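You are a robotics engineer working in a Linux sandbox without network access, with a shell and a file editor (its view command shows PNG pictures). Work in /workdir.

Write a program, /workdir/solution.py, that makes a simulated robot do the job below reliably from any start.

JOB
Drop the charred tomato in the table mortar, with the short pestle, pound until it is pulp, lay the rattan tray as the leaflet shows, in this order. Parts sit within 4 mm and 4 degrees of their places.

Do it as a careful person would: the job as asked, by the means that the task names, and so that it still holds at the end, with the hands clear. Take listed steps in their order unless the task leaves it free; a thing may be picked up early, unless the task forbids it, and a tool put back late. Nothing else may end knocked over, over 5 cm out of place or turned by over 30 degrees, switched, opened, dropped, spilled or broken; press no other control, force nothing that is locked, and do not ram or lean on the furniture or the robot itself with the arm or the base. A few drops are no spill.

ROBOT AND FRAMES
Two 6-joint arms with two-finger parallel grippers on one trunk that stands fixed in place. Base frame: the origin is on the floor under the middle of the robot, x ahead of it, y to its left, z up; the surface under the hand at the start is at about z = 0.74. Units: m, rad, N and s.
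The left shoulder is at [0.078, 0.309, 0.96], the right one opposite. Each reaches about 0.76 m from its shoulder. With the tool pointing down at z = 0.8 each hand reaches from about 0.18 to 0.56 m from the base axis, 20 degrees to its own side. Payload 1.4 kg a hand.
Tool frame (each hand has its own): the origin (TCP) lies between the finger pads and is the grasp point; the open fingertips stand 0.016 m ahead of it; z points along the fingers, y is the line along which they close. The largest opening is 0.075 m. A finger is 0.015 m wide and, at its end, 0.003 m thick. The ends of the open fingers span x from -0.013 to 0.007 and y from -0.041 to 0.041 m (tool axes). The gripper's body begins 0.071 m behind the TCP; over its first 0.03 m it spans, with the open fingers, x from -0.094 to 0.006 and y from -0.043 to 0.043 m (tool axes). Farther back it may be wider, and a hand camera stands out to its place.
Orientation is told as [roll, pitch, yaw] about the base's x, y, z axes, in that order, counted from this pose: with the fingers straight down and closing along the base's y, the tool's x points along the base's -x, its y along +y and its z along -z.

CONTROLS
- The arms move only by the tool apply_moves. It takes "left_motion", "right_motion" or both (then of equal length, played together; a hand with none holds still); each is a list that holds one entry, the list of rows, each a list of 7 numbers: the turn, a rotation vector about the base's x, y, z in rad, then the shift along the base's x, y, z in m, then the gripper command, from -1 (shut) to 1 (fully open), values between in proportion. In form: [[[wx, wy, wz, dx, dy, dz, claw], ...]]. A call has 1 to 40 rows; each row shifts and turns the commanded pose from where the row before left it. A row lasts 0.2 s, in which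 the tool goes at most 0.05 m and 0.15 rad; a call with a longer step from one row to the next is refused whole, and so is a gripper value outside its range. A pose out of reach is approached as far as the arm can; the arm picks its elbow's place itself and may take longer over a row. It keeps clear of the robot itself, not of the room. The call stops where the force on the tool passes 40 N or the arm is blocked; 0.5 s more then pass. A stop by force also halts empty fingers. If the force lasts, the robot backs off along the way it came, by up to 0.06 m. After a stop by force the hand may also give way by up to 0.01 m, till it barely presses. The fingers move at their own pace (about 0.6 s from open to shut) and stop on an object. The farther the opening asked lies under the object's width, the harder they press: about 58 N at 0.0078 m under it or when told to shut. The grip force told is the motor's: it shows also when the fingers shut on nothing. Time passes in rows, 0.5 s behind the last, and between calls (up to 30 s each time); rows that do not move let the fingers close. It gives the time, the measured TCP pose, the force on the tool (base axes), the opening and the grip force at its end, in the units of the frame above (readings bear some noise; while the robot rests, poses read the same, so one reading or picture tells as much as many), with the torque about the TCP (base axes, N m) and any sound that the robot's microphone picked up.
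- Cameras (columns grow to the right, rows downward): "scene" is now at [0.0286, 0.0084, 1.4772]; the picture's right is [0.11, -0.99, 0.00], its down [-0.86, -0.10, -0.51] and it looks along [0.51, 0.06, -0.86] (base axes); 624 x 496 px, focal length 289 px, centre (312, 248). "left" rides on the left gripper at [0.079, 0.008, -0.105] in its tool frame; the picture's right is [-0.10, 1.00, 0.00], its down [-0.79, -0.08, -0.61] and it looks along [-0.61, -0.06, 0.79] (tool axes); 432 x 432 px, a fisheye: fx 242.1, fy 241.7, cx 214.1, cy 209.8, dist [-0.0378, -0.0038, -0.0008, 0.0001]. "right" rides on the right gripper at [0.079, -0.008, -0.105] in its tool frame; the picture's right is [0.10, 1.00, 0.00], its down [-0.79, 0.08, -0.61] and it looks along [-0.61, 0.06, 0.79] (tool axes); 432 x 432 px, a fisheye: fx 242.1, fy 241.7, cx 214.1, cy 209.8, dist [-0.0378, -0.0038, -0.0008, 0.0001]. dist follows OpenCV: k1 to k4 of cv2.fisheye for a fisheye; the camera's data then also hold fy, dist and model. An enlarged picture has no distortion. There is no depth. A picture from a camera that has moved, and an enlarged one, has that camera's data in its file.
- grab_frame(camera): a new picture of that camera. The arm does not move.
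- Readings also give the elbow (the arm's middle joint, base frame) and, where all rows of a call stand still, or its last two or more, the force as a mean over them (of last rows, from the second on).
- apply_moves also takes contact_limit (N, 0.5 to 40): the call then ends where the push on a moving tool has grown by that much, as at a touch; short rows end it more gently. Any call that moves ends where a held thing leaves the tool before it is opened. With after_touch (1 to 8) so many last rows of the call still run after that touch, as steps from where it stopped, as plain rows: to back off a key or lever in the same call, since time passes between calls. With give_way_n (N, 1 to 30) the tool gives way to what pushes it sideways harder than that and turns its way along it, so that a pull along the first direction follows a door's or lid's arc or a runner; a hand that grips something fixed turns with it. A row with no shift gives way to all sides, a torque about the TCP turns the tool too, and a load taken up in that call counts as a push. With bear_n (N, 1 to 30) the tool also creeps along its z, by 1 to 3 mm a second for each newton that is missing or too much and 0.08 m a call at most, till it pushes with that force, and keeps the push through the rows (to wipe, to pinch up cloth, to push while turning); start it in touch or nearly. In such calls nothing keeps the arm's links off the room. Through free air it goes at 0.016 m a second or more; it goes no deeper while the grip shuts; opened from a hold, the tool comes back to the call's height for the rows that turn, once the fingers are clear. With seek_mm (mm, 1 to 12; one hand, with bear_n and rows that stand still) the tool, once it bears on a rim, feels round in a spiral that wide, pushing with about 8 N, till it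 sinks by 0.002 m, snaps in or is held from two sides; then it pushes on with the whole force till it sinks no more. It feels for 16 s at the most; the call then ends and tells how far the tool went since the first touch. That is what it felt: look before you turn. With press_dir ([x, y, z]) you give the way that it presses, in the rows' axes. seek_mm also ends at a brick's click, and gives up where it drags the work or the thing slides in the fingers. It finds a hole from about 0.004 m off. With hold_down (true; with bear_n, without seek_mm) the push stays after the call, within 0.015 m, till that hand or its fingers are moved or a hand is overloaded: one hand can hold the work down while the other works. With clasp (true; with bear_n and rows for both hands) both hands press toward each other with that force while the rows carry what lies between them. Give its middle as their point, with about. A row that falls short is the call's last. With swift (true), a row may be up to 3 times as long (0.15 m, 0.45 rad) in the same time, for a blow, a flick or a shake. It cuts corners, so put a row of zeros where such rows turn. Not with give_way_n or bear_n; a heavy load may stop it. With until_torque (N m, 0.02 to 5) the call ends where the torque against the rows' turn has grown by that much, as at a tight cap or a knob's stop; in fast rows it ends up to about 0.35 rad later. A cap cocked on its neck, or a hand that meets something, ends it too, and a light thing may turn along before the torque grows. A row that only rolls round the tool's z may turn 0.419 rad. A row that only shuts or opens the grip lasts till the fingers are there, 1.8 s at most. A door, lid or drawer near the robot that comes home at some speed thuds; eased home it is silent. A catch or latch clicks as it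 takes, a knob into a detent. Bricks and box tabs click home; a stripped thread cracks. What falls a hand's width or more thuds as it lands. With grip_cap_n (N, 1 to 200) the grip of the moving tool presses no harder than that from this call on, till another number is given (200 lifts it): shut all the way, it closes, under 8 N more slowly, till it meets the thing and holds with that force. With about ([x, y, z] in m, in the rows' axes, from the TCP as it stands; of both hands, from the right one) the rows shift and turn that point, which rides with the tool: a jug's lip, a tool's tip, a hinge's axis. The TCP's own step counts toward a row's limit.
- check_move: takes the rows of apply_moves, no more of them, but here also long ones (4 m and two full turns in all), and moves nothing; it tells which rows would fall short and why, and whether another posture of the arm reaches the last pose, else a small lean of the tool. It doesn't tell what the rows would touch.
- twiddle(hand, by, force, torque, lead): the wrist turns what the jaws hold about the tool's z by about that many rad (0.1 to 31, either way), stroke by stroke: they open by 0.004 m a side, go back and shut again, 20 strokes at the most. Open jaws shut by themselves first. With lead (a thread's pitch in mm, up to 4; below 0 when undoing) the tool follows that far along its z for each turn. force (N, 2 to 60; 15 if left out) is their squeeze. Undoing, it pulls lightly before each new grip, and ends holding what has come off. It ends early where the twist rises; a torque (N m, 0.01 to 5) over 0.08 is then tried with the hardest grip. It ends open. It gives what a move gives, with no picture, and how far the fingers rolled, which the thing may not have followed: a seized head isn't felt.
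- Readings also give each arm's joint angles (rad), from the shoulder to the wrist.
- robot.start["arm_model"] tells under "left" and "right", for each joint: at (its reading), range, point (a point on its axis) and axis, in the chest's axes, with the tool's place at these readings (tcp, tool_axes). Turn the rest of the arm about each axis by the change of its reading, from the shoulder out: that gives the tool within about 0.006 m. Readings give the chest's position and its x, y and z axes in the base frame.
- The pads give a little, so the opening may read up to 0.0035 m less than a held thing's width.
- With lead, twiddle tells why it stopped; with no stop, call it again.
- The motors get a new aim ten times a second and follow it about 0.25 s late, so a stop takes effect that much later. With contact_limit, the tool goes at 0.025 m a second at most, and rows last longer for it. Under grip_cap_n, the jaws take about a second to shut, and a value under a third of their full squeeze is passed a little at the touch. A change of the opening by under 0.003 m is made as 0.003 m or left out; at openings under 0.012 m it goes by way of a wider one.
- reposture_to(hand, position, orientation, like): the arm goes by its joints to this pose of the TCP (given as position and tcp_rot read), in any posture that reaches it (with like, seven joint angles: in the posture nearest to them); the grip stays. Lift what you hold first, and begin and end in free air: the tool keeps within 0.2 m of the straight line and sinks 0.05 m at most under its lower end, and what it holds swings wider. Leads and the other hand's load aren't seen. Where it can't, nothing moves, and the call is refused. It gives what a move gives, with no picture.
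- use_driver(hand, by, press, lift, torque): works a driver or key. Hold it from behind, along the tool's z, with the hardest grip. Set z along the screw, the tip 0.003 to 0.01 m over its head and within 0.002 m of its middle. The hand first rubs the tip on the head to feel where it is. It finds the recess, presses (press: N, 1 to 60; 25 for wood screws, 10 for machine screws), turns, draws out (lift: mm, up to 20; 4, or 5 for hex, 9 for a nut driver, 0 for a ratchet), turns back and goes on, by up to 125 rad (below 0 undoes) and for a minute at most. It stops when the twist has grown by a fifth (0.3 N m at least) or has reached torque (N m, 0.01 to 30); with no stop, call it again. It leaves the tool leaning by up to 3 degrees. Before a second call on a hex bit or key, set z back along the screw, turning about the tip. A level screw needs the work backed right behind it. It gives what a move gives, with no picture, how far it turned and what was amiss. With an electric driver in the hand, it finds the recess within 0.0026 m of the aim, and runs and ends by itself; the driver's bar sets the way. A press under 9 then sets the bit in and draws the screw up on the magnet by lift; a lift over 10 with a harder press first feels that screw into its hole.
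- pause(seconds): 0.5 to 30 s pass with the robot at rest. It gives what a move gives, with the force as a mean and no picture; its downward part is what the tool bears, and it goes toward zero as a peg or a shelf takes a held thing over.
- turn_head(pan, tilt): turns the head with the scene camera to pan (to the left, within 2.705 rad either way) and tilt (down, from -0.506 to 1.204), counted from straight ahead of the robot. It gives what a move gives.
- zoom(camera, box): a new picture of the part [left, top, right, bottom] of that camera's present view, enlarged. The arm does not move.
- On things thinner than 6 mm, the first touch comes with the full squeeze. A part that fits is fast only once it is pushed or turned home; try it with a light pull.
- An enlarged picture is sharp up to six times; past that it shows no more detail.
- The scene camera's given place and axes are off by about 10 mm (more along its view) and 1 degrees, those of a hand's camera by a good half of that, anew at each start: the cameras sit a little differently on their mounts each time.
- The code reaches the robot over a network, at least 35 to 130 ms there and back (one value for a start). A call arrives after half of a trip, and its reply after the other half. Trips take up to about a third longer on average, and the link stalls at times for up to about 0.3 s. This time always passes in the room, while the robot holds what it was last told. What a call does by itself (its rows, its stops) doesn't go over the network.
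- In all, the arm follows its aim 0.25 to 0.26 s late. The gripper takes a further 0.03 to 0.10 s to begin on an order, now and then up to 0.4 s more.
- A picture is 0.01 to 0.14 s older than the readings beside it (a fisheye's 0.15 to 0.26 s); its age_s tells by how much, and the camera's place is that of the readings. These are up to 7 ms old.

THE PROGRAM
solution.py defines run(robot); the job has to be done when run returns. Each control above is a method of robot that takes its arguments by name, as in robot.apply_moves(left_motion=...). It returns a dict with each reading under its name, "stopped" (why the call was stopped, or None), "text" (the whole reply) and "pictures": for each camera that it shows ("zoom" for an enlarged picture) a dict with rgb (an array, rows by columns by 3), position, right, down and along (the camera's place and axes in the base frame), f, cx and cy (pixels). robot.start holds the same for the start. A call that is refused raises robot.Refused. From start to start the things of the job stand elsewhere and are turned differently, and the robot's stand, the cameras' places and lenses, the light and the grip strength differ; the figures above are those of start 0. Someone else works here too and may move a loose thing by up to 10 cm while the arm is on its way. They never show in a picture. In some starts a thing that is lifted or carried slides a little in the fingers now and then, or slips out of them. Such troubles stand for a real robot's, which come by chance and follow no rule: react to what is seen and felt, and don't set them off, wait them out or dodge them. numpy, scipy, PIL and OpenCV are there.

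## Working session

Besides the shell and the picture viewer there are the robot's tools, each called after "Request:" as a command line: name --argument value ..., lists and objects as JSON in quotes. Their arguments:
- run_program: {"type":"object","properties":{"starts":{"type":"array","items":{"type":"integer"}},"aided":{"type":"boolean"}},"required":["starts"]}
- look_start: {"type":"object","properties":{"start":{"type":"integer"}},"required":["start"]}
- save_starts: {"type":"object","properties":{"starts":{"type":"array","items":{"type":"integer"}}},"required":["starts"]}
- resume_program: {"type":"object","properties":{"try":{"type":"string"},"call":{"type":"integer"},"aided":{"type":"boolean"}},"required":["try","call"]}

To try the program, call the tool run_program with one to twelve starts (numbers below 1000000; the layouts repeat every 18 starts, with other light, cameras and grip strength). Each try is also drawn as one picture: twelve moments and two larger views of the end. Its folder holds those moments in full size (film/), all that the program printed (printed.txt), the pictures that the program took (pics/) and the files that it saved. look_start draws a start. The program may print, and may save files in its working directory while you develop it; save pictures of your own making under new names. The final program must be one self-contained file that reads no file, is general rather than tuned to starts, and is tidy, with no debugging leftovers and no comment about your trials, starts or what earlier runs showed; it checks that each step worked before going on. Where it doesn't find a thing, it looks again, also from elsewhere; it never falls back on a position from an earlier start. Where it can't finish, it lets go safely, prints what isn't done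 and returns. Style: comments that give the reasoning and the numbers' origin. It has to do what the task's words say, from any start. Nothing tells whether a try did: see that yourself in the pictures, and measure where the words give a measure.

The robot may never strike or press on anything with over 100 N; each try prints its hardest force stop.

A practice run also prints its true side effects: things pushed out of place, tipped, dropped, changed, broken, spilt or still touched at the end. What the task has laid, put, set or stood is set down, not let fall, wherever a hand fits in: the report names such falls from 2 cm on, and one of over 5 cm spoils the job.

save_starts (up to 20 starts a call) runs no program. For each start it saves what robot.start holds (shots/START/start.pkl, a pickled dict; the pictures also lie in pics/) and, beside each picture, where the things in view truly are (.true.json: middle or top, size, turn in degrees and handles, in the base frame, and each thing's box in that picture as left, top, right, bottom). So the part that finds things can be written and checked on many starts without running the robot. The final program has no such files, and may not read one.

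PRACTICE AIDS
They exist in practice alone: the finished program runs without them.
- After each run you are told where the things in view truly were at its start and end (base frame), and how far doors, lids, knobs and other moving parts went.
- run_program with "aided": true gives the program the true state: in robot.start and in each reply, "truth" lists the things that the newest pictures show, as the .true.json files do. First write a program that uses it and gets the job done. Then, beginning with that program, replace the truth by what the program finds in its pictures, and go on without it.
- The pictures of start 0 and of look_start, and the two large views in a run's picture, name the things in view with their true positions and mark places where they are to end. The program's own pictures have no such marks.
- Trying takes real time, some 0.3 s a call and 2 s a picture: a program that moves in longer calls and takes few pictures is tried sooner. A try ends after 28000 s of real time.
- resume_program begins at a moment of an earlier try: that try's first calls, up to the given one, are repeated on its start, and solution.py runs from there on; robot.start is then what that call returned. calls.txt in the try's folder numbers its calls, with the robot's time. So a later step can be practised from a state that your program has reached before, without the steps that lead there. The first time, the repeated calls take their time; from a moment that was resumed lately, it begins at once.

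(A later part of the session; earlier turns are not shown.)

```bash
cd /workdir/dev; cat src/60_gripper.py src/70_arm.py
```

```text
# ---------------------------------------------------------------------------------------------
# The gripper, in the tool frame: from its stated sizes and its outline in the hand camera.
# Tables are in mm, and a finger's y counts from its pad outward.
# ---------------------------------------------------------------------------------------------

FULL_OPENING = 0.075
FINGER_SKYLINE = MM * np.array([(-55.7, 2.5, -40), (-7.4, -0.7, 13.1), (4.2, 0.1, 16.7),
                                (6.3, 3.0, 15.2), (4.8, 3.4, 7.9), (6, 13.7, -30)])
FINGER_HULL = MM * np.array([(7, 0, 14), (7, 4, 14), (2, 0, 17), (2, 4, 17), (-7, 0, 14),
                             (-55, 0, -38), (-80, 0, -72), (7, 0, -72), (7, 21, -72),
                             (3, 19, -35), (-30, 30, -50), (-30, 32, -72), (-10, 32, -90)])
PALM = MM * np.array([-50, 0, -35])  # the camera sees only the gripper's body below this point


def gripper_spheres(opening):
    """Spheres that fill the gripper: centres, radii, and the room that each should be given."""
    spheres = []
    for z in (14.5, 10, 5, 0, -6, -13, -21, -30, -42, -58):
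        radius = np.interp(z, [-45, -30, 8, 16], [22, 13.7, 3.4, 3]) / 2
        back = np.interp(z, [-71, -40, 13], [-85, -56, -7.4])
        y = opening / MM / 2 + radius
        spheres += [(x, side * y, z, radius, 2 + radius / 3) for side in (1, -1)
                    for x in np.linspace(back + radius, 6 - radius, 4)]
    spheres += [(x, y, -87, 18, 7) for x in (-78, -44, -10) for y in (-32, 0, 32)]    # palm
    spheres += [(-44, 0, -125, 34, 7), (-44, 0, -170, 45, 7)]                         # motor, wrist
    spheres += [(15, 0, -135, 15, 7), (50, 0, -128, 15, 7), (88, 0, -117, 25, 7)]     # camera
    spheres = np.array(spheres) * MM
    return spheres[:, :3], spheres[:, 3], spheres[:, 4]


def gaps(points, things):
    """How far each point is from the table and the things."""
    gap = points[..., 2] - TABLE - MAT_FLOOR
    flat = points.reshape(-1, 3)
    low, high = flat.min(0), flat.max(0)
    for solid in (solid for thing in things for solid in thing.solids()):
        if norm(solid.middle - solid.middle.clip(low, high)) < solid.size + 0.06:
            gap = np.minimum(gap, solid.distance(points))
    return gap


def carried_along(points, p, axes):
    """Points of the tool frame at each of the tool's poses."""
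    return p[..., None, :] + points @ np.swapaxes(axes, -1, -2)


def mask_gripper(view, opening):
    """Strikes the gripper from a view that is posed in the tool frame."""
    for side in (1, -1):
        corners = (FINGER_HULL + [0, opening / 2, 0]) * [1, side, 1]
        hull = cv2.convexHull(np.round(view.project(corners)).astype(np.int32))
        cv2.fillPoly(view.open, [hull], 0)
        cv2.polylines(view.open, [hull], True, 0, 9)
    view.open[int(view.project(PALM)[1]):] = 0


def find_mount(views, opening):
    """Where the camera sits on the tool, from the dark fingers' edges in its pictures.

    The views are posed at the nominal mount.  Their mean blurs away what is behind the fingers.
    """
    view = views[0]
    light = blur(np.mean([v.rgb.max(2) for v in views], 0), 0.6)
    along = np.r_[np.linspace(0.05, 0.95, 14), 1.5, 2.4, 2.5, 2.6, 3.5, np.linspace(4.05, 4.95, 14)]
    sides = np.diff(FINGER_SKYLINE, axis=0)[along.astype(int)]
    points = FINGER_SKYLINE[along.astype(int)] + sides * (along % 1)[:, None] + [0, opening / 2, 0]
    points, sides = np.vstack([points, points * [1, -1, 1]]), np.vstack([sides, sides * [-1, 1, -1]])
    normals = unit(view.project(points + 1e-3 * sides) - view.project(points))[:, ::-1] * [1, -1]

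    slope = np.dstack(np.gradient(blur(np.log(light + 10), 1.5))[::-1])
    shifts = MM * lattice(np.arange(-16, 17), np.arange(-16, 17), np.arange(-33, 34, 3)) @ view.axes.T
    rise = (sample(slope, view.project(points - shifts[:, None])) * normals).sum(2)
    start, axes = view.p, view.axes
    spread = np.array([0.006, 0.006, 0.006, 0.007, 0.007, 0.007])

    def pixels(change):
        view.p, view.axes = start + change[:3], rot(change[3:]) @ axes
        return view.project(points)

    def misfit(change, edges):
        off = ((pixels(change) - edges) * normals).sum(1) / 0.3
        return np.r_[np.sign(off) * np.sqrt(2 * np.log1p(off ** 2 / 2)), change / spread]

    change = np.r_[shifts[rise.clip(-0.02, 0.06).sum(1).argmax()], 0, 0, 0]
    for reach in (5, 3, 2):
        steps, at = np.arange(-reach - 1, reach + 1.01, 0.25), pixels(change)
        levels = sample(light, at[:, None] + normals[:, None] * steps[:, None])
        jump, steps = levels[:, 8:] - levels[:, :-8], steps[4:-4]
        best = steps[(jump / (levels[:, :-8] + 10)).argmax(1)]
        weight = np.maximum(jump, 0) ** 3 * (abs(steps - best[:, None]) < 1.6) + 1e-9
        edges = at + normals * (weight @ steps / weight.sum(1))[:, None]
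        change = least_squares(misfit, change, x_scale=spread, args=(edges,)).x
    pixels(change)
    return view.p, view.axes


# ---------------------------------------------------------------------------------------------
# An arm: where its tool truly is, and how to get it somewhere
# ---------------------------------------------------------------------------------------------

# What lies between the readings and the true pose: the joints' zeros (6), their give per N m
# (6), shift and tilt of the shoulder (6), shift and turn of the tool (6).  Usual value and spread.
USUAL_ERRORS = np.r_[np.zeros(6), 0, 0.0007, 0.001, 0.003, 0, 0, np.zeros(12)]
ERROR_SPREAD = np.r_[[0.04] * 6, [0.001] * 6, [0.015] * 3, [0.012] * 3, [0.002] * 3, [0.007] * 3]
PLAY = doubt(0.8 * MM, 0.8 * MM, 0.003, 0.003)  # backlash, which no fixed model explains
ROW_SHIFT, ROW_TURN = 0.04, 0.13                # under the limits of 0.05 m and 0.15 rad a row


class Arm:
    def __init__(self, robot, table, hand):
        self.robot, self.table, self.hand = robot, table, hand
        self.reading = robot.start
        self.aim = p, axes = self.read_pose()
        self.opening = FULL_OPENING
        picture = robot.start["pictures"][hand]
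        self.cast = colour_cast(picture["rgb"])
        view = View(picture, self.cast)
        self.mount = (view.p - p) @ axes, axes.T @ view.axes
        self.errors, self.sightings = USUAL_ERRORS, []
        self.leftover = np.zeros(3), np.eye(3)  # of the last sighting, beyond the model
        self.load = self.hold = None            # the thing held, and its pose in the tool frame

    # --- where the tool is ---

    def read(self, name):
        return np.array(self.reading[f"{self.hand}_{name}"])

    def read_pose(self):
        roll, pitch, yaw = self.read("tcp_rot")
        return self.read("position"), turn("z", yaw) @ turn("y", pitch) @ turn("x", roll) @ DOWN

    def joints(self):
        return inverse(self.hand, *self.read_pose())

    def modelled_pose(self, q, errors):
        zeros, give, stand, tool = errors.reshape(4, 6)
        p, axes = forward(self.hand, q + zeros + give * gravity_torque(self.hand, q))[:2]
        p = p + apply(axes, tool[:3]) - shoulder(self.hand)
        return (shoulder(self.hand) + stand[:3] + apply(rot(stand[3:]), p),
                rot(stand[3:]) @ axes @ rot(tool[3:]))

    def pose(self):
        """The tool's true position and axes."""
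        p, axes = self.modelled_pose(self.joints(), self.errors)
        return p + self.leftover[0], self.leftover[1] @ axes

    def solve(self, p, axes):
        """The joint readings at which the tool truly has this pose."""
        zeros, give, stand, tool = self.errors.reshape(4, 6)
        axes = rot(-stand[3:]) @ self.leftover[1].T @ axes @ rot(-tool[3:])
        p = apply(rot(-stand[3:]), p - self.leftover[0] - stand[:3] - shoulder(self.hand))
        q = inverse(self.hand, p + shoulder(self.hand) - apply(axes, tool[:3]), axes) - zeros
        return q - give * gravity_torque(self.hand, q)

    def obstacles(self):
        return [t for t in self.table.things if t is not self.load]

    def take_up(self, thing):
        p, axes = self.pose()
        self.load, self.hold = thing, Thing(thing.kind, (thing.p - p) @ axes, axes.T @ thing.axes)

    def holds_load(self):
        return self.load is not None and self.read("grip_width") > 0.3 * GRASPS[self.load.kind].width

    def follow_load(self):
        if self.load is not None:
            p, axes = self.pose()
            self.load.p, self.load.axes = p + axes @ self.hold.p, axes @ self.hold.axes

    # --- looking ---

    def picture(self):
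        """A hand picture, posed in the tool frame."""
        view = View(self.robot.grab_frame(camera=self.hand)["pictures"][self.hand], self.cast)
        view.p, view.axes = self.mount
        return view

    def locate(self, view, q, reach):
        """Finds the tool's true pose in its picture, within reach of the expected one."""
        def tool_pose():
            seen = view.axes @ self.mount[1].T
            return view.p - seen @ self.mount[0], seen

        p, axes = self.modelled_pose(q, self.errors)
        p, axes = p + self.leftover[0], self.leftover[1] @ axes
        view.p, view.axes = p + axes @ self.mount[0], axes @ self.mount[1]
        marks = self.table.weave.marks(view, self.table.things, reach)
        if marks is not None:
            fit([view], {}, reaches=(20, 6, 3), camera=(p, doubt(reach, reach, 5 * reach, 5 * reach)),
                marks=marks)
            marks = self.table.weave.marks(view, self.table.things, 3 * MM)
        if marks is None and reach > 0.02:
            return False
        nearby = {t.copy(): KNOWN for t in self.obstacles()
                  if t.kind != "tomato" and norm(t.middle - view.p) < 0.35 + t.size}
        hiding = [t for t in self.table.things if t is self.load or t.kind == "tomato"]
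        spread = fit([view], nearby, hiding, (12, 6, 3, 2) if marks is None else (4, 2),
                     (tool_pose()[0], doubt(3 * MM, 3 * MM, 0.012, 0.012)), marks)
        p, axes = tool_pose()
        # The mortar's weight bends the arm in a way that the model leaves out.
        if self.load is None or self.load.kind != "mortar":
            weight = np.linalg.inv(np.linalg.cholesky(spread + np.diag(PLAY ** 2)))
            self.sightings.append((q, p, axes, weight))
            self.refit()
        modelled = self.modelled_pose(q, self.errors)
        self.leftover = p - modelled[0], axes @ modelled[1].T
        self.follow_load()
        return True

    def refit(self):
        q, seen_p, seen_axes, weights = map(np.array, zip(*self.sightings))

        def misfit(errors):
            p, axes = self.modelled_pose(q, errors)
            twist = np.cross(axes, seen_axes, axis=1).sum(2) / 2
            off = apply(weights, np.hstack([seen_p - p, twist])).ravel()
            return np.r_[off / (1 + (off / 3) ** 2) ** 0.25, (errors - USUAL_ERRORS) / ERROR_SPREAD]

        self.errors = least_squares(misfit, self.errors, x_scale=ERROR_SPREAD, ftol=1e-4).x

    def look(self):
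        """Takes a hand picture, and from it the pose of the tool and of what it holds."""
        view = self.picture()
        mask_gripper(view, self.read("grip_width"))
        if self.load is not None:
            lean = 0.002 if self.load.kind in ROUND else 0.1
            # It may have slid; if the wide search explains the picture no better, it has not.
            fits = [self.hold.copy(), self.hold.copy()]
            for held, reaches in zip(fits, ((3, 2), (16, 10, 6, 3, 2))):
                held.in_tool_frame = True
                fit([view], {held: doubt(3 * MM, 3 * MM, lean, lean)}, reaches=reaches)
            self.hold = fits[int(support(view, fits[1]) > support(view, fits[0]) + 0.03)]
            self.follow_load()
        self.locate(view, self.joints(), 0.012)
        return view

    def calibrate(self):
        """Looks at the weave from several sides, high enough for the readings' errors not to matter."""
        tray, shots = self.table.tray.p, []
        toward = np.arctan2(*(tray - shoulder(self.hand))[1::-1])
        for back, swing, tilt in ((0.05, 0, 0.25), (0.09, 0.9, 0.3), (0.12, 0, 0.55), (0.09, -0.7, 0.3)):
            axes = tool_axes(toward + swing, tilt)
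            self.travel(self.within_reach(tray + 0.22 * UP - back * heading(toward), axes), axes)
            shots.append((self.picture(), self.joints()))
        self.mount = find_mount([view for view, _ in shots], self.read("grip_width"))
        for view, q in shots:
            view.p, view.axes = self.mount
            mask_gripper(view, self.read("grip_width"))
            self.locate(view, q, 0.05)
        if len(self.sightings) < 3:
            raise Setback(f"the {self.hand} hand's camera does not find the tray's weave")

    # --- moving ---

    def play(self, rows, **options):
        """Runs rows of (turn, shift) at the present opening.  Rows that are too long are split."""
        claw, limit = 2 * self.opening / FULL_OPENING - 1, 3 if options.get("swift") else 1
        parts = [int(max(norm(row[:3]) / 0.148, norm(row[3:]) / 0.049) / limit) + 1 for row in rows]
        rows = [[*map(float, row / n), float(claw)] for row, n in zip(rows, parts) for _ in range(n)]
        for first in range(0, len(rows), 40):
            motion = rows[first:first + 40]
            self.reading = self.robot.apply_moves(**{f"{self.hand}_motion": [motion]}, **options)
            for row in motion:
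                self.aim = self.aim[0] + row[3:6], rot(row[:3]) @ self.aim[1]
            self.follow_load()
            # After a stop or a shortfall the robot counts on from where the tool has got to.
            if self.reading["stopped"] or "out of reach" in self.reading["text"]:
                self.aim = self.read_pose()
            if self.reading["stopped"]:
                raise Setback(self.reading["stopped"])

    def follow(self, path, rest=1, **options):
        """Aims the joints along a path."""
        rows, (p, axes) = [], self.aim
        for next_p, next_axes in zip(*forward(self.hand, path)[:2]):
            rows.append(np.r_[rotvec(next_axes @ axes.T), next_p - p])
            p, axes = next_p, next_axes
        self.play(rows + [np.zeros(6)] * rest, **options)

    def nudge(self, shift, twist=np.zeros(3), **options):
        self.play([np.r_[twist, shift], np.zeros(6)], **options)

    def grip(self, opening, rows=3, **options):
        self.opening = opening
        self.play([np.zeros(6)] * rows, **options)

    def within_reach(self, p, axes):
        """The positions, each drawn toward the shoulder as far as the joints need."""
        inward = unit((shoulder(self.hand) - p) * [1, 1, 0])
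        options = p + np.multiply.outer(np.arange(0, 0.2, 0.002), inward)
        reached = joint_room(self.solve(options, axes)) > 0
        return p + 0.002 * reached.argmax(0)[..., None] * inward

    def route(self, start, goal):
        """Joint path up, across and down, at the lowest height that leaves good room."""
        centres, radii, _ = gripper_spheres(max(self.opening, self.read("grip_width")))
        if self.load is not None:
            skin = self.hold.p + self.hold.shape.skin(200) @ self.hold.axes.T
            centres, radii = np.vstack([centres, skin]), np.r_[radii, np.zeros(len(skin))]
        best, least = None, np.inf
        for height in np.arange(min(start[0][2], goal[0][2], 1.05), 1.06, 0.015):
            raised = [(np.r_[p[:2], max(p[2], height)], axes) for p, axes in (start, goal)]
            corners = [start, *raised, goal]
            legs = [leg(a, b, ROW_SHIFT) for a, b in zip(corners, corners[1:])]
            p, axes = (np.concatenate(part) for part in zip(*legs))
            p = self.within_reach(p, axes)
            path = self.solve(p, axes)
            swept = carried_along(centres, p, axes)
            swept = np.concatenate([swept[1:] * k + swept[:-1] * (1 - k) for k in (1 / 3, 2 / 3, 1)]
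                                   + [swept[:1]])
            room = (gaps(swept, self.obstacles()) - radii).min(1)
            cost = (np.maximum(0, 1 - room / 0.03) ** 2).sum() + 10 * height
            if joint_room(path).min() > -0.02 and room.min() > 0 and cost < least:
                best, least = path, cost
        if best is None:
            raise Setback(f"the {self.hand} arm has no clear way")
        return best

    def travel(self, p, axes, **options):
        self.follow(self.route(self.pose(), (p, axes)), rest=2, **options)

    def glide(self, p, axes, pace=0.015, **options):
        """A straight move, aimed beyond the goal by as much as the joints now trail their aim."""
        trail = inverse(self.hand, *self.aim) - self.joints()
        self.follow(self.solve(*leg(self.pose(), (p, axes), pace)) + trail, **options)

    def settle(self, p, axes, across, up, point=np.zeros(3)):
        """Nudges the aim till a point of the tool frame is where this pose would have it.

        Every nudge scatters by 0.7 mm sideways and up to 3 mm in height.  So a small error is
        only partly made good, lest the arm hunt, and the tolerances widen by and by.
        """
        for count in range(12):
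            now_p, now_axes = self.pose()
            off, twist = p + axes @ point - now_p - now_axes @ point, rotvec(axes @ now_axes.T)
            if max(norm(off[:2]) / across, abs(off[2]) / up, norm(twist) / 0.025) < 1 + count / 10:
                return
            off -= off.clip(-3 * MM, 3 * MM) * [0.15, 0.15, 0.4]
            self.nudge(off - np.cross(0.7 * twist, now_axes @ point), 0.7 * twist)

    def lower(self, goal):
        """Lowers the load's foot to goal, keeping it in line.  Tells how far above that it stops.

        The arm pushes with about 0.5 N for each millimetre that it lags, so it gives up at 6 N.
        """
        lag = 0
        while (off := goal - self.load.p)[2] < -0.8 * MM and lag < 12 * MM:
            step, before = min(6 * MM, 1.5 * MM - off[2]), self.load.p[2]
            self.nudge(np.r_[0.7 * off[:2], -step])
            lag += step - (before - self.load.p[2])
        return -off[2]

    def relax(self):
        """Takes the strain out of the arm but for a slight push down, or it would spring when freed."""
        p, axes = self.read_pose()
        row = np.r_[rotvec(axes @ self.aim[1].T), p - 2 * MM * UP - self.aim[0]]
        if norm(row[3:]) > 5 * MM:
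            self.play([row / 3] * 3 + [np.zeros(6)])

    def rest_pose(self):
        """Beside the shoulder, out of the scene camera's view of the table; a load stays upright."""
        azimuth = 0.4 * SIDE[self.hand]
        axes = tool_axes(azimuth, 0.25) if self.load is None else swung(self.pose()[1], azimuth)
        return np.array([0.25, 0.46 * SIDE[self.hand], 1.03 if self.load is None else 0.98]), axes

    def park(self):
        if norm(self.pose()[0] - self.rest_pose()[0]) > 0.04:
            self.travel(*self.rest_pose())


def azimuth_of(axes):
    return np.arctan2(-axes[0, 1], axes[1, 1])


def swung(axes, azimuth):
    """The tool's axes turned about the vertical to this azimuth."""
    return turn("z", azimuth - azimuth_of(axes)) @ axes


def leg(start, goal, pace):
    """Poses along a straight line, eased at both ends, with steps of at most pace.

    The turn about the vertical goes by the front, as the wrist must, even if that is longer.
    """
    swing = azimuth_of(goal[1]) - azimuth_of(start[1])
    rest = rotvec(turn("z", -swing) @ goal[1] @ start[1].T)
    steps = max(norm(goal[0] - start[0]) / pace, np.hypot(swing, norm(rest)) / ROW_TURN)
    speeds = np.r_[0.4, np.ones(int(steps + 0.2)), 0.4] if steps > 0.01 else np.ones(1)
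    shares = np.cumsum(speeds) / speeds.sum()
    return (start[0] + shares[:, None] * (goal[0] - start[0]),
            np.array([turn("z", s * swing) @ rot(s * rest) @ start[1] for s in shares]))
```

```bash
cd /workdir/dev; cat src/80_handling.py src/90_job.py
```

```text
# ---------------------------------------------------------------------------------------------
# Picking and placing
# ---------------------------------------------------------------------------------------------

class Grasp:
    """How a part is held.  Given in mm, N and degrees."""

    def __init__(self, height, ahead, width, force, tilt, entry, wall=0, flare=0):
        self.height = height * MM   # of the gripped point over the part's foot
        self.pad = np.array([ahead / 3 - 3, 0, ahead]) * MM  # where that point lies between the fingers
        self.width = width * MM     # of the part there
        self.force = force
        self.tilt = np.radians(tilt)    # of the tool, where reach leaves a choice
        self.entry = entry * MM     # depth of the ring or vessel that the part goes into
        self.wall = wall * MM       # vessels too wide for the jaws are held by the wall, this far out
        self.flare = np.radians(flare)  # of that wall
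        self.opening = self.width + 18 * MM


# Soft food dents from 7 N on, and the jaws overshoot a light squeeze a little.
GRASPS = {
    "tomato": Grasp(17, 5, 48, 5, 15, entry=66),
    "pestle": Grasp(108, 0, 23, 200, 10, entry=40),
    "mortar": Grasp(68, 0, 10, 200, 22, entry=8, wall=47.1, flare=16.7),
    "aubergine": Grasp(19, 9, 38, 15, 20, entry=6),
    "basket": Grasp(59, -1, 5, 25, 22, entry=6, wall=36.1),
    "rice ball": Grasp(27, 12, 54, 4, 15, entry=55),
    "lid": Grasp(47.5, 6, 19, 30, 20, entry=28),
}
ROUND = ("tomato", "aubergine", "rice ball")
TILTS = np.radians(np.arange(0, 64, 3))
SWINGS = np.radians(np.arange(-96, 97, 6))
HOVER = 0.014   # over the thing or its place, for the look before the last stretch


def stance_cost(arm, p, axes, opening, obstacles, rise):
    """What speaks against each tool pose and the way straight up from it; inf where it won't do."""
    heights = np.linspace(0, rise, 3 if rise else 1)[:, None] * UP
    p, axes = p[..., None, :] + heights, axes[..., None, :, :]
    slack = joint_room(arm.solve(p, axes)).min(-1)
    cost, usable = np.full(slack.shape, np.inf), slack > 0.04
    if usable.any():
        centres, radii, wanted = gripper_spheres(opening)
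        swept = carried_along(centres, p[usable], axes[usable])
        room = ((gaps(swept, obstacles) - radii) / wanted).min(1)
        tightest = np.array([room[:, wanted < 6 * MM].min(1), room[:, wanted > 6 * MM].min(1)])
        cost[usable] = np.where(tightest.min(0) > 0.3, (np.maximum(0, 2 - tightest) ** 2).sum(0), np.inf)
    return cost + np.maximum(0, 1 - slack / 0.25) ** 2


def bearing(arm, point):
    return np.arctan2(*(point - shoulder(arm.hand))[1::-1])


def grasp_poses(arm, kind, foot):
    """Tool poses that hold a part standing at foot: by tilt, by side of the wall, by swing."""
    grasp = GRASPS[kind]
    tilt, side, swing = np.meshgrid(TILTS, (1, -1) if grasp.wall else (0,), SWINGS, indexing="ij")
    azimuth = bearing(arm, foot) + swing
    axes = tool_axes(azimuth, tilt, -side * grasp.flare)
    spot = foot + grasp.height * UP + (side * grasp.wall)[..., None] * heading(azimuth + np.pi / 2)
    return spot - apply(axes, grasp.pad), axes


def pick_rise(kind):
    """From the grip up to where the fingertips are clear of the part."""
    grasp = GRASPS[kind]
    return SHAPES[kind].height - grasp.height + 0.016 - grasp.pad[2] + HOVER


def release_opening(kind):
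    """In a basket there is room only to ease the jaws off a rice ball."""
    return GRASPS[kind].width + (3 if kind == "rice ball" else 6 if kind == "tomato" else 12) * MM


def place_costs(arm, kind, p, axes, obstacles):
    """Costs of letting go in these poses, and how far over its seat the part must stay for the
    fingers to fit into the vessel."""
    entry, opening = GRASPS[kind].entry, release_opening(kind)
    gap = np.zeros(p.shape[:-1])
    if kind not in ("tomato", "rice ball"):
        return stance_cost(arm, p, axes, opening, obstacles, entry + HOVER) + 0.2 * SWINGS ** 2, gap
    way_in = stance_cost(arm, p + 0.04 * UP, axes, opening, obstacles, entry + HOVER - 0.04)
    best, going = np.full(gap.shape, np.inf), np.isfinite(way_in)
    for height in np.arange(0.038, 0, -0.002):
        cost = np.full(gap.shape, np.inf)
        cost[going] = stance_cost(arm, p[going] + height * UP, axes[going], opening, obstacles, 0)
        cost += way_in + (height / 0.009) ** 2
        gap[cost < best] = height
        best, going = np.minimum(best, cost), np.isfinite(cost)
    return best + 0.2 * SWINGS ** 2, gap


def plan(arm, things, place):
    """The cheapest way to bring one of the things to place: (cost, thing, grasp pose).

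    A part has to stand upright at both ends, so the tool has the same tilt at both.
    """
    kind, best = things[0].kind, (np.inf, None, None)
    grasp = GRASPS[kind]
    around = [t for t in arm.table.things if t not in things or norm(t.p - place) > t.size]
    placing = place_costs(arm, kind, *grasp_poses(arm, kind, place), around)[0].min(2, keepdims=True)
    for thing in things if np.isfinite(placing).any() else ():
        p, axes = grasp_poses(arm, kind, thing.p)
        p, axes = thing.p + (p - thing.p) @ upright(thing.axes[:, 2]), upright(thing.axes[:, 2]).T @ axes
        cost = stance_cost(arm, p, axes, grasp.opening, arm.table.things, pick_rise(kind))
        cost += placing + 0.2 * SWINGS ** 2 + 2 * (TILTS[:, None, None] - grasp.tilt) ** 2
        k = np.unravel_index(cost.argmin(), cost.shape)
        if cost[k] < best[0]:
            best = cost[k], thing, (p[k], axes[k])
    return best


def upright(axis):
    """The least turn that sets this axis vertical."""
    return rot(unit(np.cross(axis, UP)) * np.arccos(np.clip(axis[2], -1, 1)))


def sight(arm, thing):
    """Looks for the thing where it is believed to be, and corrects that belief."""
    view = arm.look()
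    others = [t for t in arm.table.things if t is not thing]
    if thing is None or (thing.kind == "tray" and arm.table.weave.marks(view, arm.table.things, 3 * MM)):
        return
    near = np.arange(-0.012, 0.0121, 0.002)
    found = candidates(view, thing.kind, thing.p + lattice(near, near, [0]), others,
                       doubt(0.01, 0.3 * MM, 0.005), thing.axes, count=1)
    found.append(thing.copy())
    fit([view], {found[-1]: doubt(3 * MM, 0.3 * MM, 0.005)}, others, (4, 2))
    seen = max(found, key=lambda t: likeness(view, t, others))
    if likeness(view, seen, others) < 0.45:
        raise Setback(f"the {thing.kind} is not where it was")
    if thing.kind != "tray":
        thing.p = np.r_[seen.p[:2], thing.p[2]]


def pick(arm, thing, pose):
    grasp, above = GRASPS[thing.kind], pick_rise(thing.kind) * UP
    offset, axes = pose[0] - thing.p, pose[1]
    arm.opening = grasp.opening
    arm.travel(thing.p + offset + above, axes)
    sight(arm, thing)
    arm.settle(thing.p + offset + above, axes, 3 * MM, 8 * MM)
    arm.glide(thing.p + offset, axes)
    sight(arm, thing)
    arm.settle(thing.p + offset, axes, MM, 1.3 * MM)
    arm.take_up(thing)
    arm.grip(0, rows=8, grip_cap_n=grasp.force)
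    if abs(arm.read("grip_width") - grasp.width + MM) > 3 * MM + 0.2 * grasp.width:
        let_go(arm)
        raise Setback(f"the fingers missed the {thing.kind}")
    p, axes = arm.pose()
    arm.glide(p + above, axes)
    arm.look()


def holding_pose(arm, foot, axes):
    """The tool pose nearest to these axes at which the load stands upright at foot."""
    axes = upright(axes @ arm.hold.axes[:, 2]) @ axes
    return foot - axes @ arm.hold.p, axes


def placing_stance(arm, place):
    """The best tool axes for setting the load down as it now lies in the hand, and the gap left."""
    axes = swung(holding_pose(arm, place, arm.pose()[1])[1], bearing(arm, place) + SWINGS)
    cost, gap = place_costs(arm, arm.load.kind, place - apply(axes, arm.hold.p), axes, arm.obstacles())
    if not np.isfinite(cost.min()):
        raise Setback(f"the {arm.load.kind} cannot be set down as it is held")
    return axes[cost.argmin()], gap[cost.argmin()]


def put(arm, place, axes=None):
    """Sets the load down.  It is lined up just over the rim, so that the last stretch is short."""
    thing, entry, gap = arm.load, GRASPS[arm.load.kind].entry, 0
    exact = 4 * MM if thing.kind == "tomato" or place.vessel is None else MM
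    if axes is None:
        axes, gap = placing_stance(arm, place.p)
    arm.travel(*holding_pose(arm, place.p + (entry + HOVER) * UP, axes))
    sight(arm, place.vessel)
    # If it catches on the rim, the pictures were a little off: it then tries round the place.
    for shift in [np.zeros(3)] * 2 + list(1.5 * MM * heading(np.radians([0, 180, 90, 270]))):
        gate = shift + (entry + 7 * MM) * UP
        arm.glide(*holding_pose(arm, place.p + gate, axes))
        sight(arm, place.vessel)
        arm.settle(*holding_pose(arm, place.p + gate, axes), exact, 4 * MM, arm.hold.p)
        if arm.lower(place.p + shift + gap * UP) < 3 * MM + exact:
            break
        arm.relax()
    else:
        raise Setback(f"the {thing.kind} does not go into its place")
    if thing.kind == "rice ball":
        arm.settle(*holding_pose(arm, place.p + gap * UP, axes), 0.8 * MM, 3 * MM, arm.hold.p)
    let_go(arm)
    thing.p, thing.axes = np.r_[thing.p[:2], place.p[2]], np.eye(3)


def pound(arm, mortar):
    """Strikes, harder by and by, till the pestle goes down to the floor where the tomato was."""
    floor = Place(mortar, SEATS["tomato"][1] * UP)
    axes = placing_stance(arm, floor.p + 0.03 * UP)[0]
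    arm.travel(*holding_pose(arm, mortar.p + (mortar.shape.height + HOVER) * UP, axes))
    left = SHAPES["tomato"].height
    for blow in range(30):
        if blow % 3 == 0:
            sight(arm, mortar)
        stroke = min(0.035 + 0.01 * (blow // 6), 0.065)
        raised = holding_pose(arm, floor.p + (max(left - 0.014, 0) + stroke) * UP, axes)
        arm.follow(arm.solve(*leg(arm.pose(), raised, 0.03)))
        arm.settle(*raised, 3 * MM, 4 * MM, arm.hold.p)
        try:
            arm.nudge(-stroke * UP, swift=True)
            left = (arm.load.p - floor.p)[2]
        except Setback:
            if not arm.holds_load():
                raise
        if left < 6 * MM:
            break
    arm.glide(*holding_pose(arm, mortar.p + (mortar.shape.height + HOVER) * UP, axes))


def let_go(arm):
    kind = arm.load.kind
    arm.load = arm.hold = None
    arm.relax()
    arm.grip(max(release_opening(kind), arm.read("grip_width") + 4 * MM), rows=4)
    # Opened in a basket the fingers would wedge there and lift it, so they close again a little.
    # If they then still find the ball, they had no room to open, and try a little higher.
    for _ in range(4 if kind == "rice ball" else 0):
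        arm.grip(0.045, rows=5)
        if arm.read("grip_width") < 0.048:
            break
        arm.nudge(4 * MM * UP)
        arm.grip(release_opening(kind), rows=4)
    p, axes = arm.pose()
    arm.glide(arm.within_reach(p + max(pick_rise(kind), GRASPS[kind].entry) * UP, axes), axes)


# ---------------------------------------------------------------------------------------------
# The job
# ---------------------------------------------------------------------------------------------

LEAFLET = ("mortar", "aubergine", "basket", "rice ball", "lid")  # its steps 2 to 6
CENTRED = 3.2 * MM  # the 4 mm asked for, less what the scene camera may be off


class Job:
    def __init__(self, robot):
        self.table = Table(robot)
        self.arms = [Arm(robot, self.table, hand) for hand in SIDE]

    def prepare(self):
        for arm in self.arms:
            arm.park()
        self.table.survey()
        for arm in self.arms:
            arm.calibrate()
            arm.park()
        self.review()

    def review(self):
        """Clears the scene camera's view and looks.  The hands look for whatever it misses."""
        table = self.table
        for arm in self.arms:
            arm.park()
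        table.review([arm.load for arm in self.arms])
        for spot in [np.r_[mat.mean(0), TABLE] for mat in table.mats] + [table.tray.p]:
            arm = min(self.arms, key=lambda a: norm(shoulder(a.hand) - spot))
            if table.missing() and arm.load is None:
                axes = tool_axes(bearing(arm, spot), 0.2)
                arm.travel(arm.within_reach(spot + [-0.02, 0, 0.22], axes), axes)
                table.search([arm.look()])
                arm.park()

    def waypoints(self, kind, place):
        """Free places where one arm can leave a thing for the other, the likeliest first."""
        table = self.table
        spots = table.ground(table.tray.p + lattice(np.arange(-0.3, 0.1, 0.015),
                                                    np.arange(-0.45, 0.45, 0.015), [0]))
        # Between the mats there is sure to be table, but a mat's rim is no place to stand.
        between = cv2.convexHull(np.vstack(table.mats).astype(np.float32))[:, 0]
        radius = SHAPES[kind].radius
        free = (depth_within(between, spots) > radius) & (abs(table.inside_mats(spots)) > radius + 0.015)
        for thing in table.things:
            free &= norm((spots - thing.p)[:, :2]) > thing.shape.radius + radius + 0.015
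        chosen = [ring for ring in table.places(kind) if kind in RINGS and norm(ring.p - place.p) > 0.01
                  and all(norm(ring.p - t.p) > 0.06 for t in table.things[1:])]
        for spot in sorted(spots[free], key=lambda p: max(norm(p - shoulder(hand)) for hand in SIDE)):
            if len(chosen) < 6 and all(norm(spot - other.p) > 0.06 for other in chosen):
                chosen.append(Place(None, spot))
        return chosen

    def moves(self, things, place):
        """The moves that bring one of the things to place: one, or two if it has to change hands."""
        options = []
        for arm in self.arms:
            cost, thing, _ = plan(arm, things, place.p)
            options.append((cost, [(arm, thing, place)]))
        if not np.isfinite(min(cost for cost, _ in options)):
            for spot in self.waypoints(things[0].kind, place):
                for giver, taker in (self.arms, self.arms[::-1]):
                    cost, thing, _ = plan(giver, things, spot.p)
                    if thing is not None:
                        origin, thing.p = thing.p, spot.p
                        cost += plan(taker, [thing], place.p)[0]
                        thing.p = origin
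                        options.append((cost, [(giver, thing, spot), (taker, thing, place)]))
        cost, moves = min(options, key=lambda option: option[0])
        if not np.isfinite(cost):
            raise Setback(f"no arm can bring a {things[0].kind} to its place")
        return moves

    def carry(self, things, place):
        for arm, thing, spot in self.moves(things, place):
            pose = plan(arm, [thing], spot.p)[2]
            if pose is None or thing in self.table.lost:
                raise Setback(f"the {thing.kind} cannot be taken over")
            pick(arm, thing, pose)
            self.persist(arm, put, spot)
            self.review()

    def persist(self, arm, action, *arguments):
        """Does something with the load.  If its goal has moved, looks for that and goes on."""
        for _ in range(2):
            try:
                return action(arm, *arguments)
            except Setback as setback:
                if not arm.holds_load():
                    raise
                print(f"Looking again: {setback}.")
                self.review()
        return action(arm, *arguments)

    def recover(self):
        for arm in self.arms:
            if arm.load is not None:
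                if arm.holds_load():
                    put(arm, self.waypoints(arm.load.kind, Place(None, np.zeros(3)))[0])
                else:
                    self.table.lose(arm.load)
                    let_go(arm)
        self.review()

    def attempt(self, step, *arguments, times):
        """Repeats a step till it reports that it is done."""
        for _ in range(times):
            try:
                if step(*arguments):
                    return True
            except Setback as setback:
                print(f"Trying again: {setback}.")
                self.recover()
        return False

    def lay(self, kind):
        """Brings one thing of this kind to a place that lacks one; True if none does."""
        allowed = 0.015 if kind in ("tomato", "pestle", "rice ball") else CENTRED if kind == "aubergine" else 4.5 * MM
        things, empty = self.table.all(kind), []
        for place in self.table.places(kind):
            seated = [t for t in things if norm(t.p - place.p) < allowed]
            things = [t for t in things if t not in seated]
            empty += [] if seated else [place]
        if not empty:
            return True
        if not things:
            raise Setback(f"no {kind} is to be seen")
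        for place in empty:
            askew = [t for t in things if norm((t.p - place.p)[:2]) < 2 * t.shape.radius]
            if askew:
                return self.carry(askew, place)
        return self.carry(things, empty[0])

    def make_pulp(self):
        table = self.table
        pestle, mortar = table.all("pestle")[0], table.all("mortar")[0]
        table.redness(mortar)
        for tomato in table.all("tomato"):
            table.lose(tomato)
        table.stock["tomato"] = 0
        above = mortar.p + 0.05 * UP
        arm = self.moves([pestle], Place(None, above))[0][0]
        pose = plan(arm, [pestle], above)[2]
        pick(arm, pestle, pose)
        self.persist(arm, pound, mortar)
        self.persist(arm, put, table.places("pestle")[0], pose[1])
        self.review()
        table.redness(mortar)
        return True


def run(robot):
    job = Job(robot)
    job.prepare()
    job.attempt(job.lay, "tomato", times=5)
    job.attempt(job.make_pulp, times=3)
    for kind in LEAFLET:
        if not job.attempt(job.lay, kind, times=7):
            print("Not done:", kind)
```

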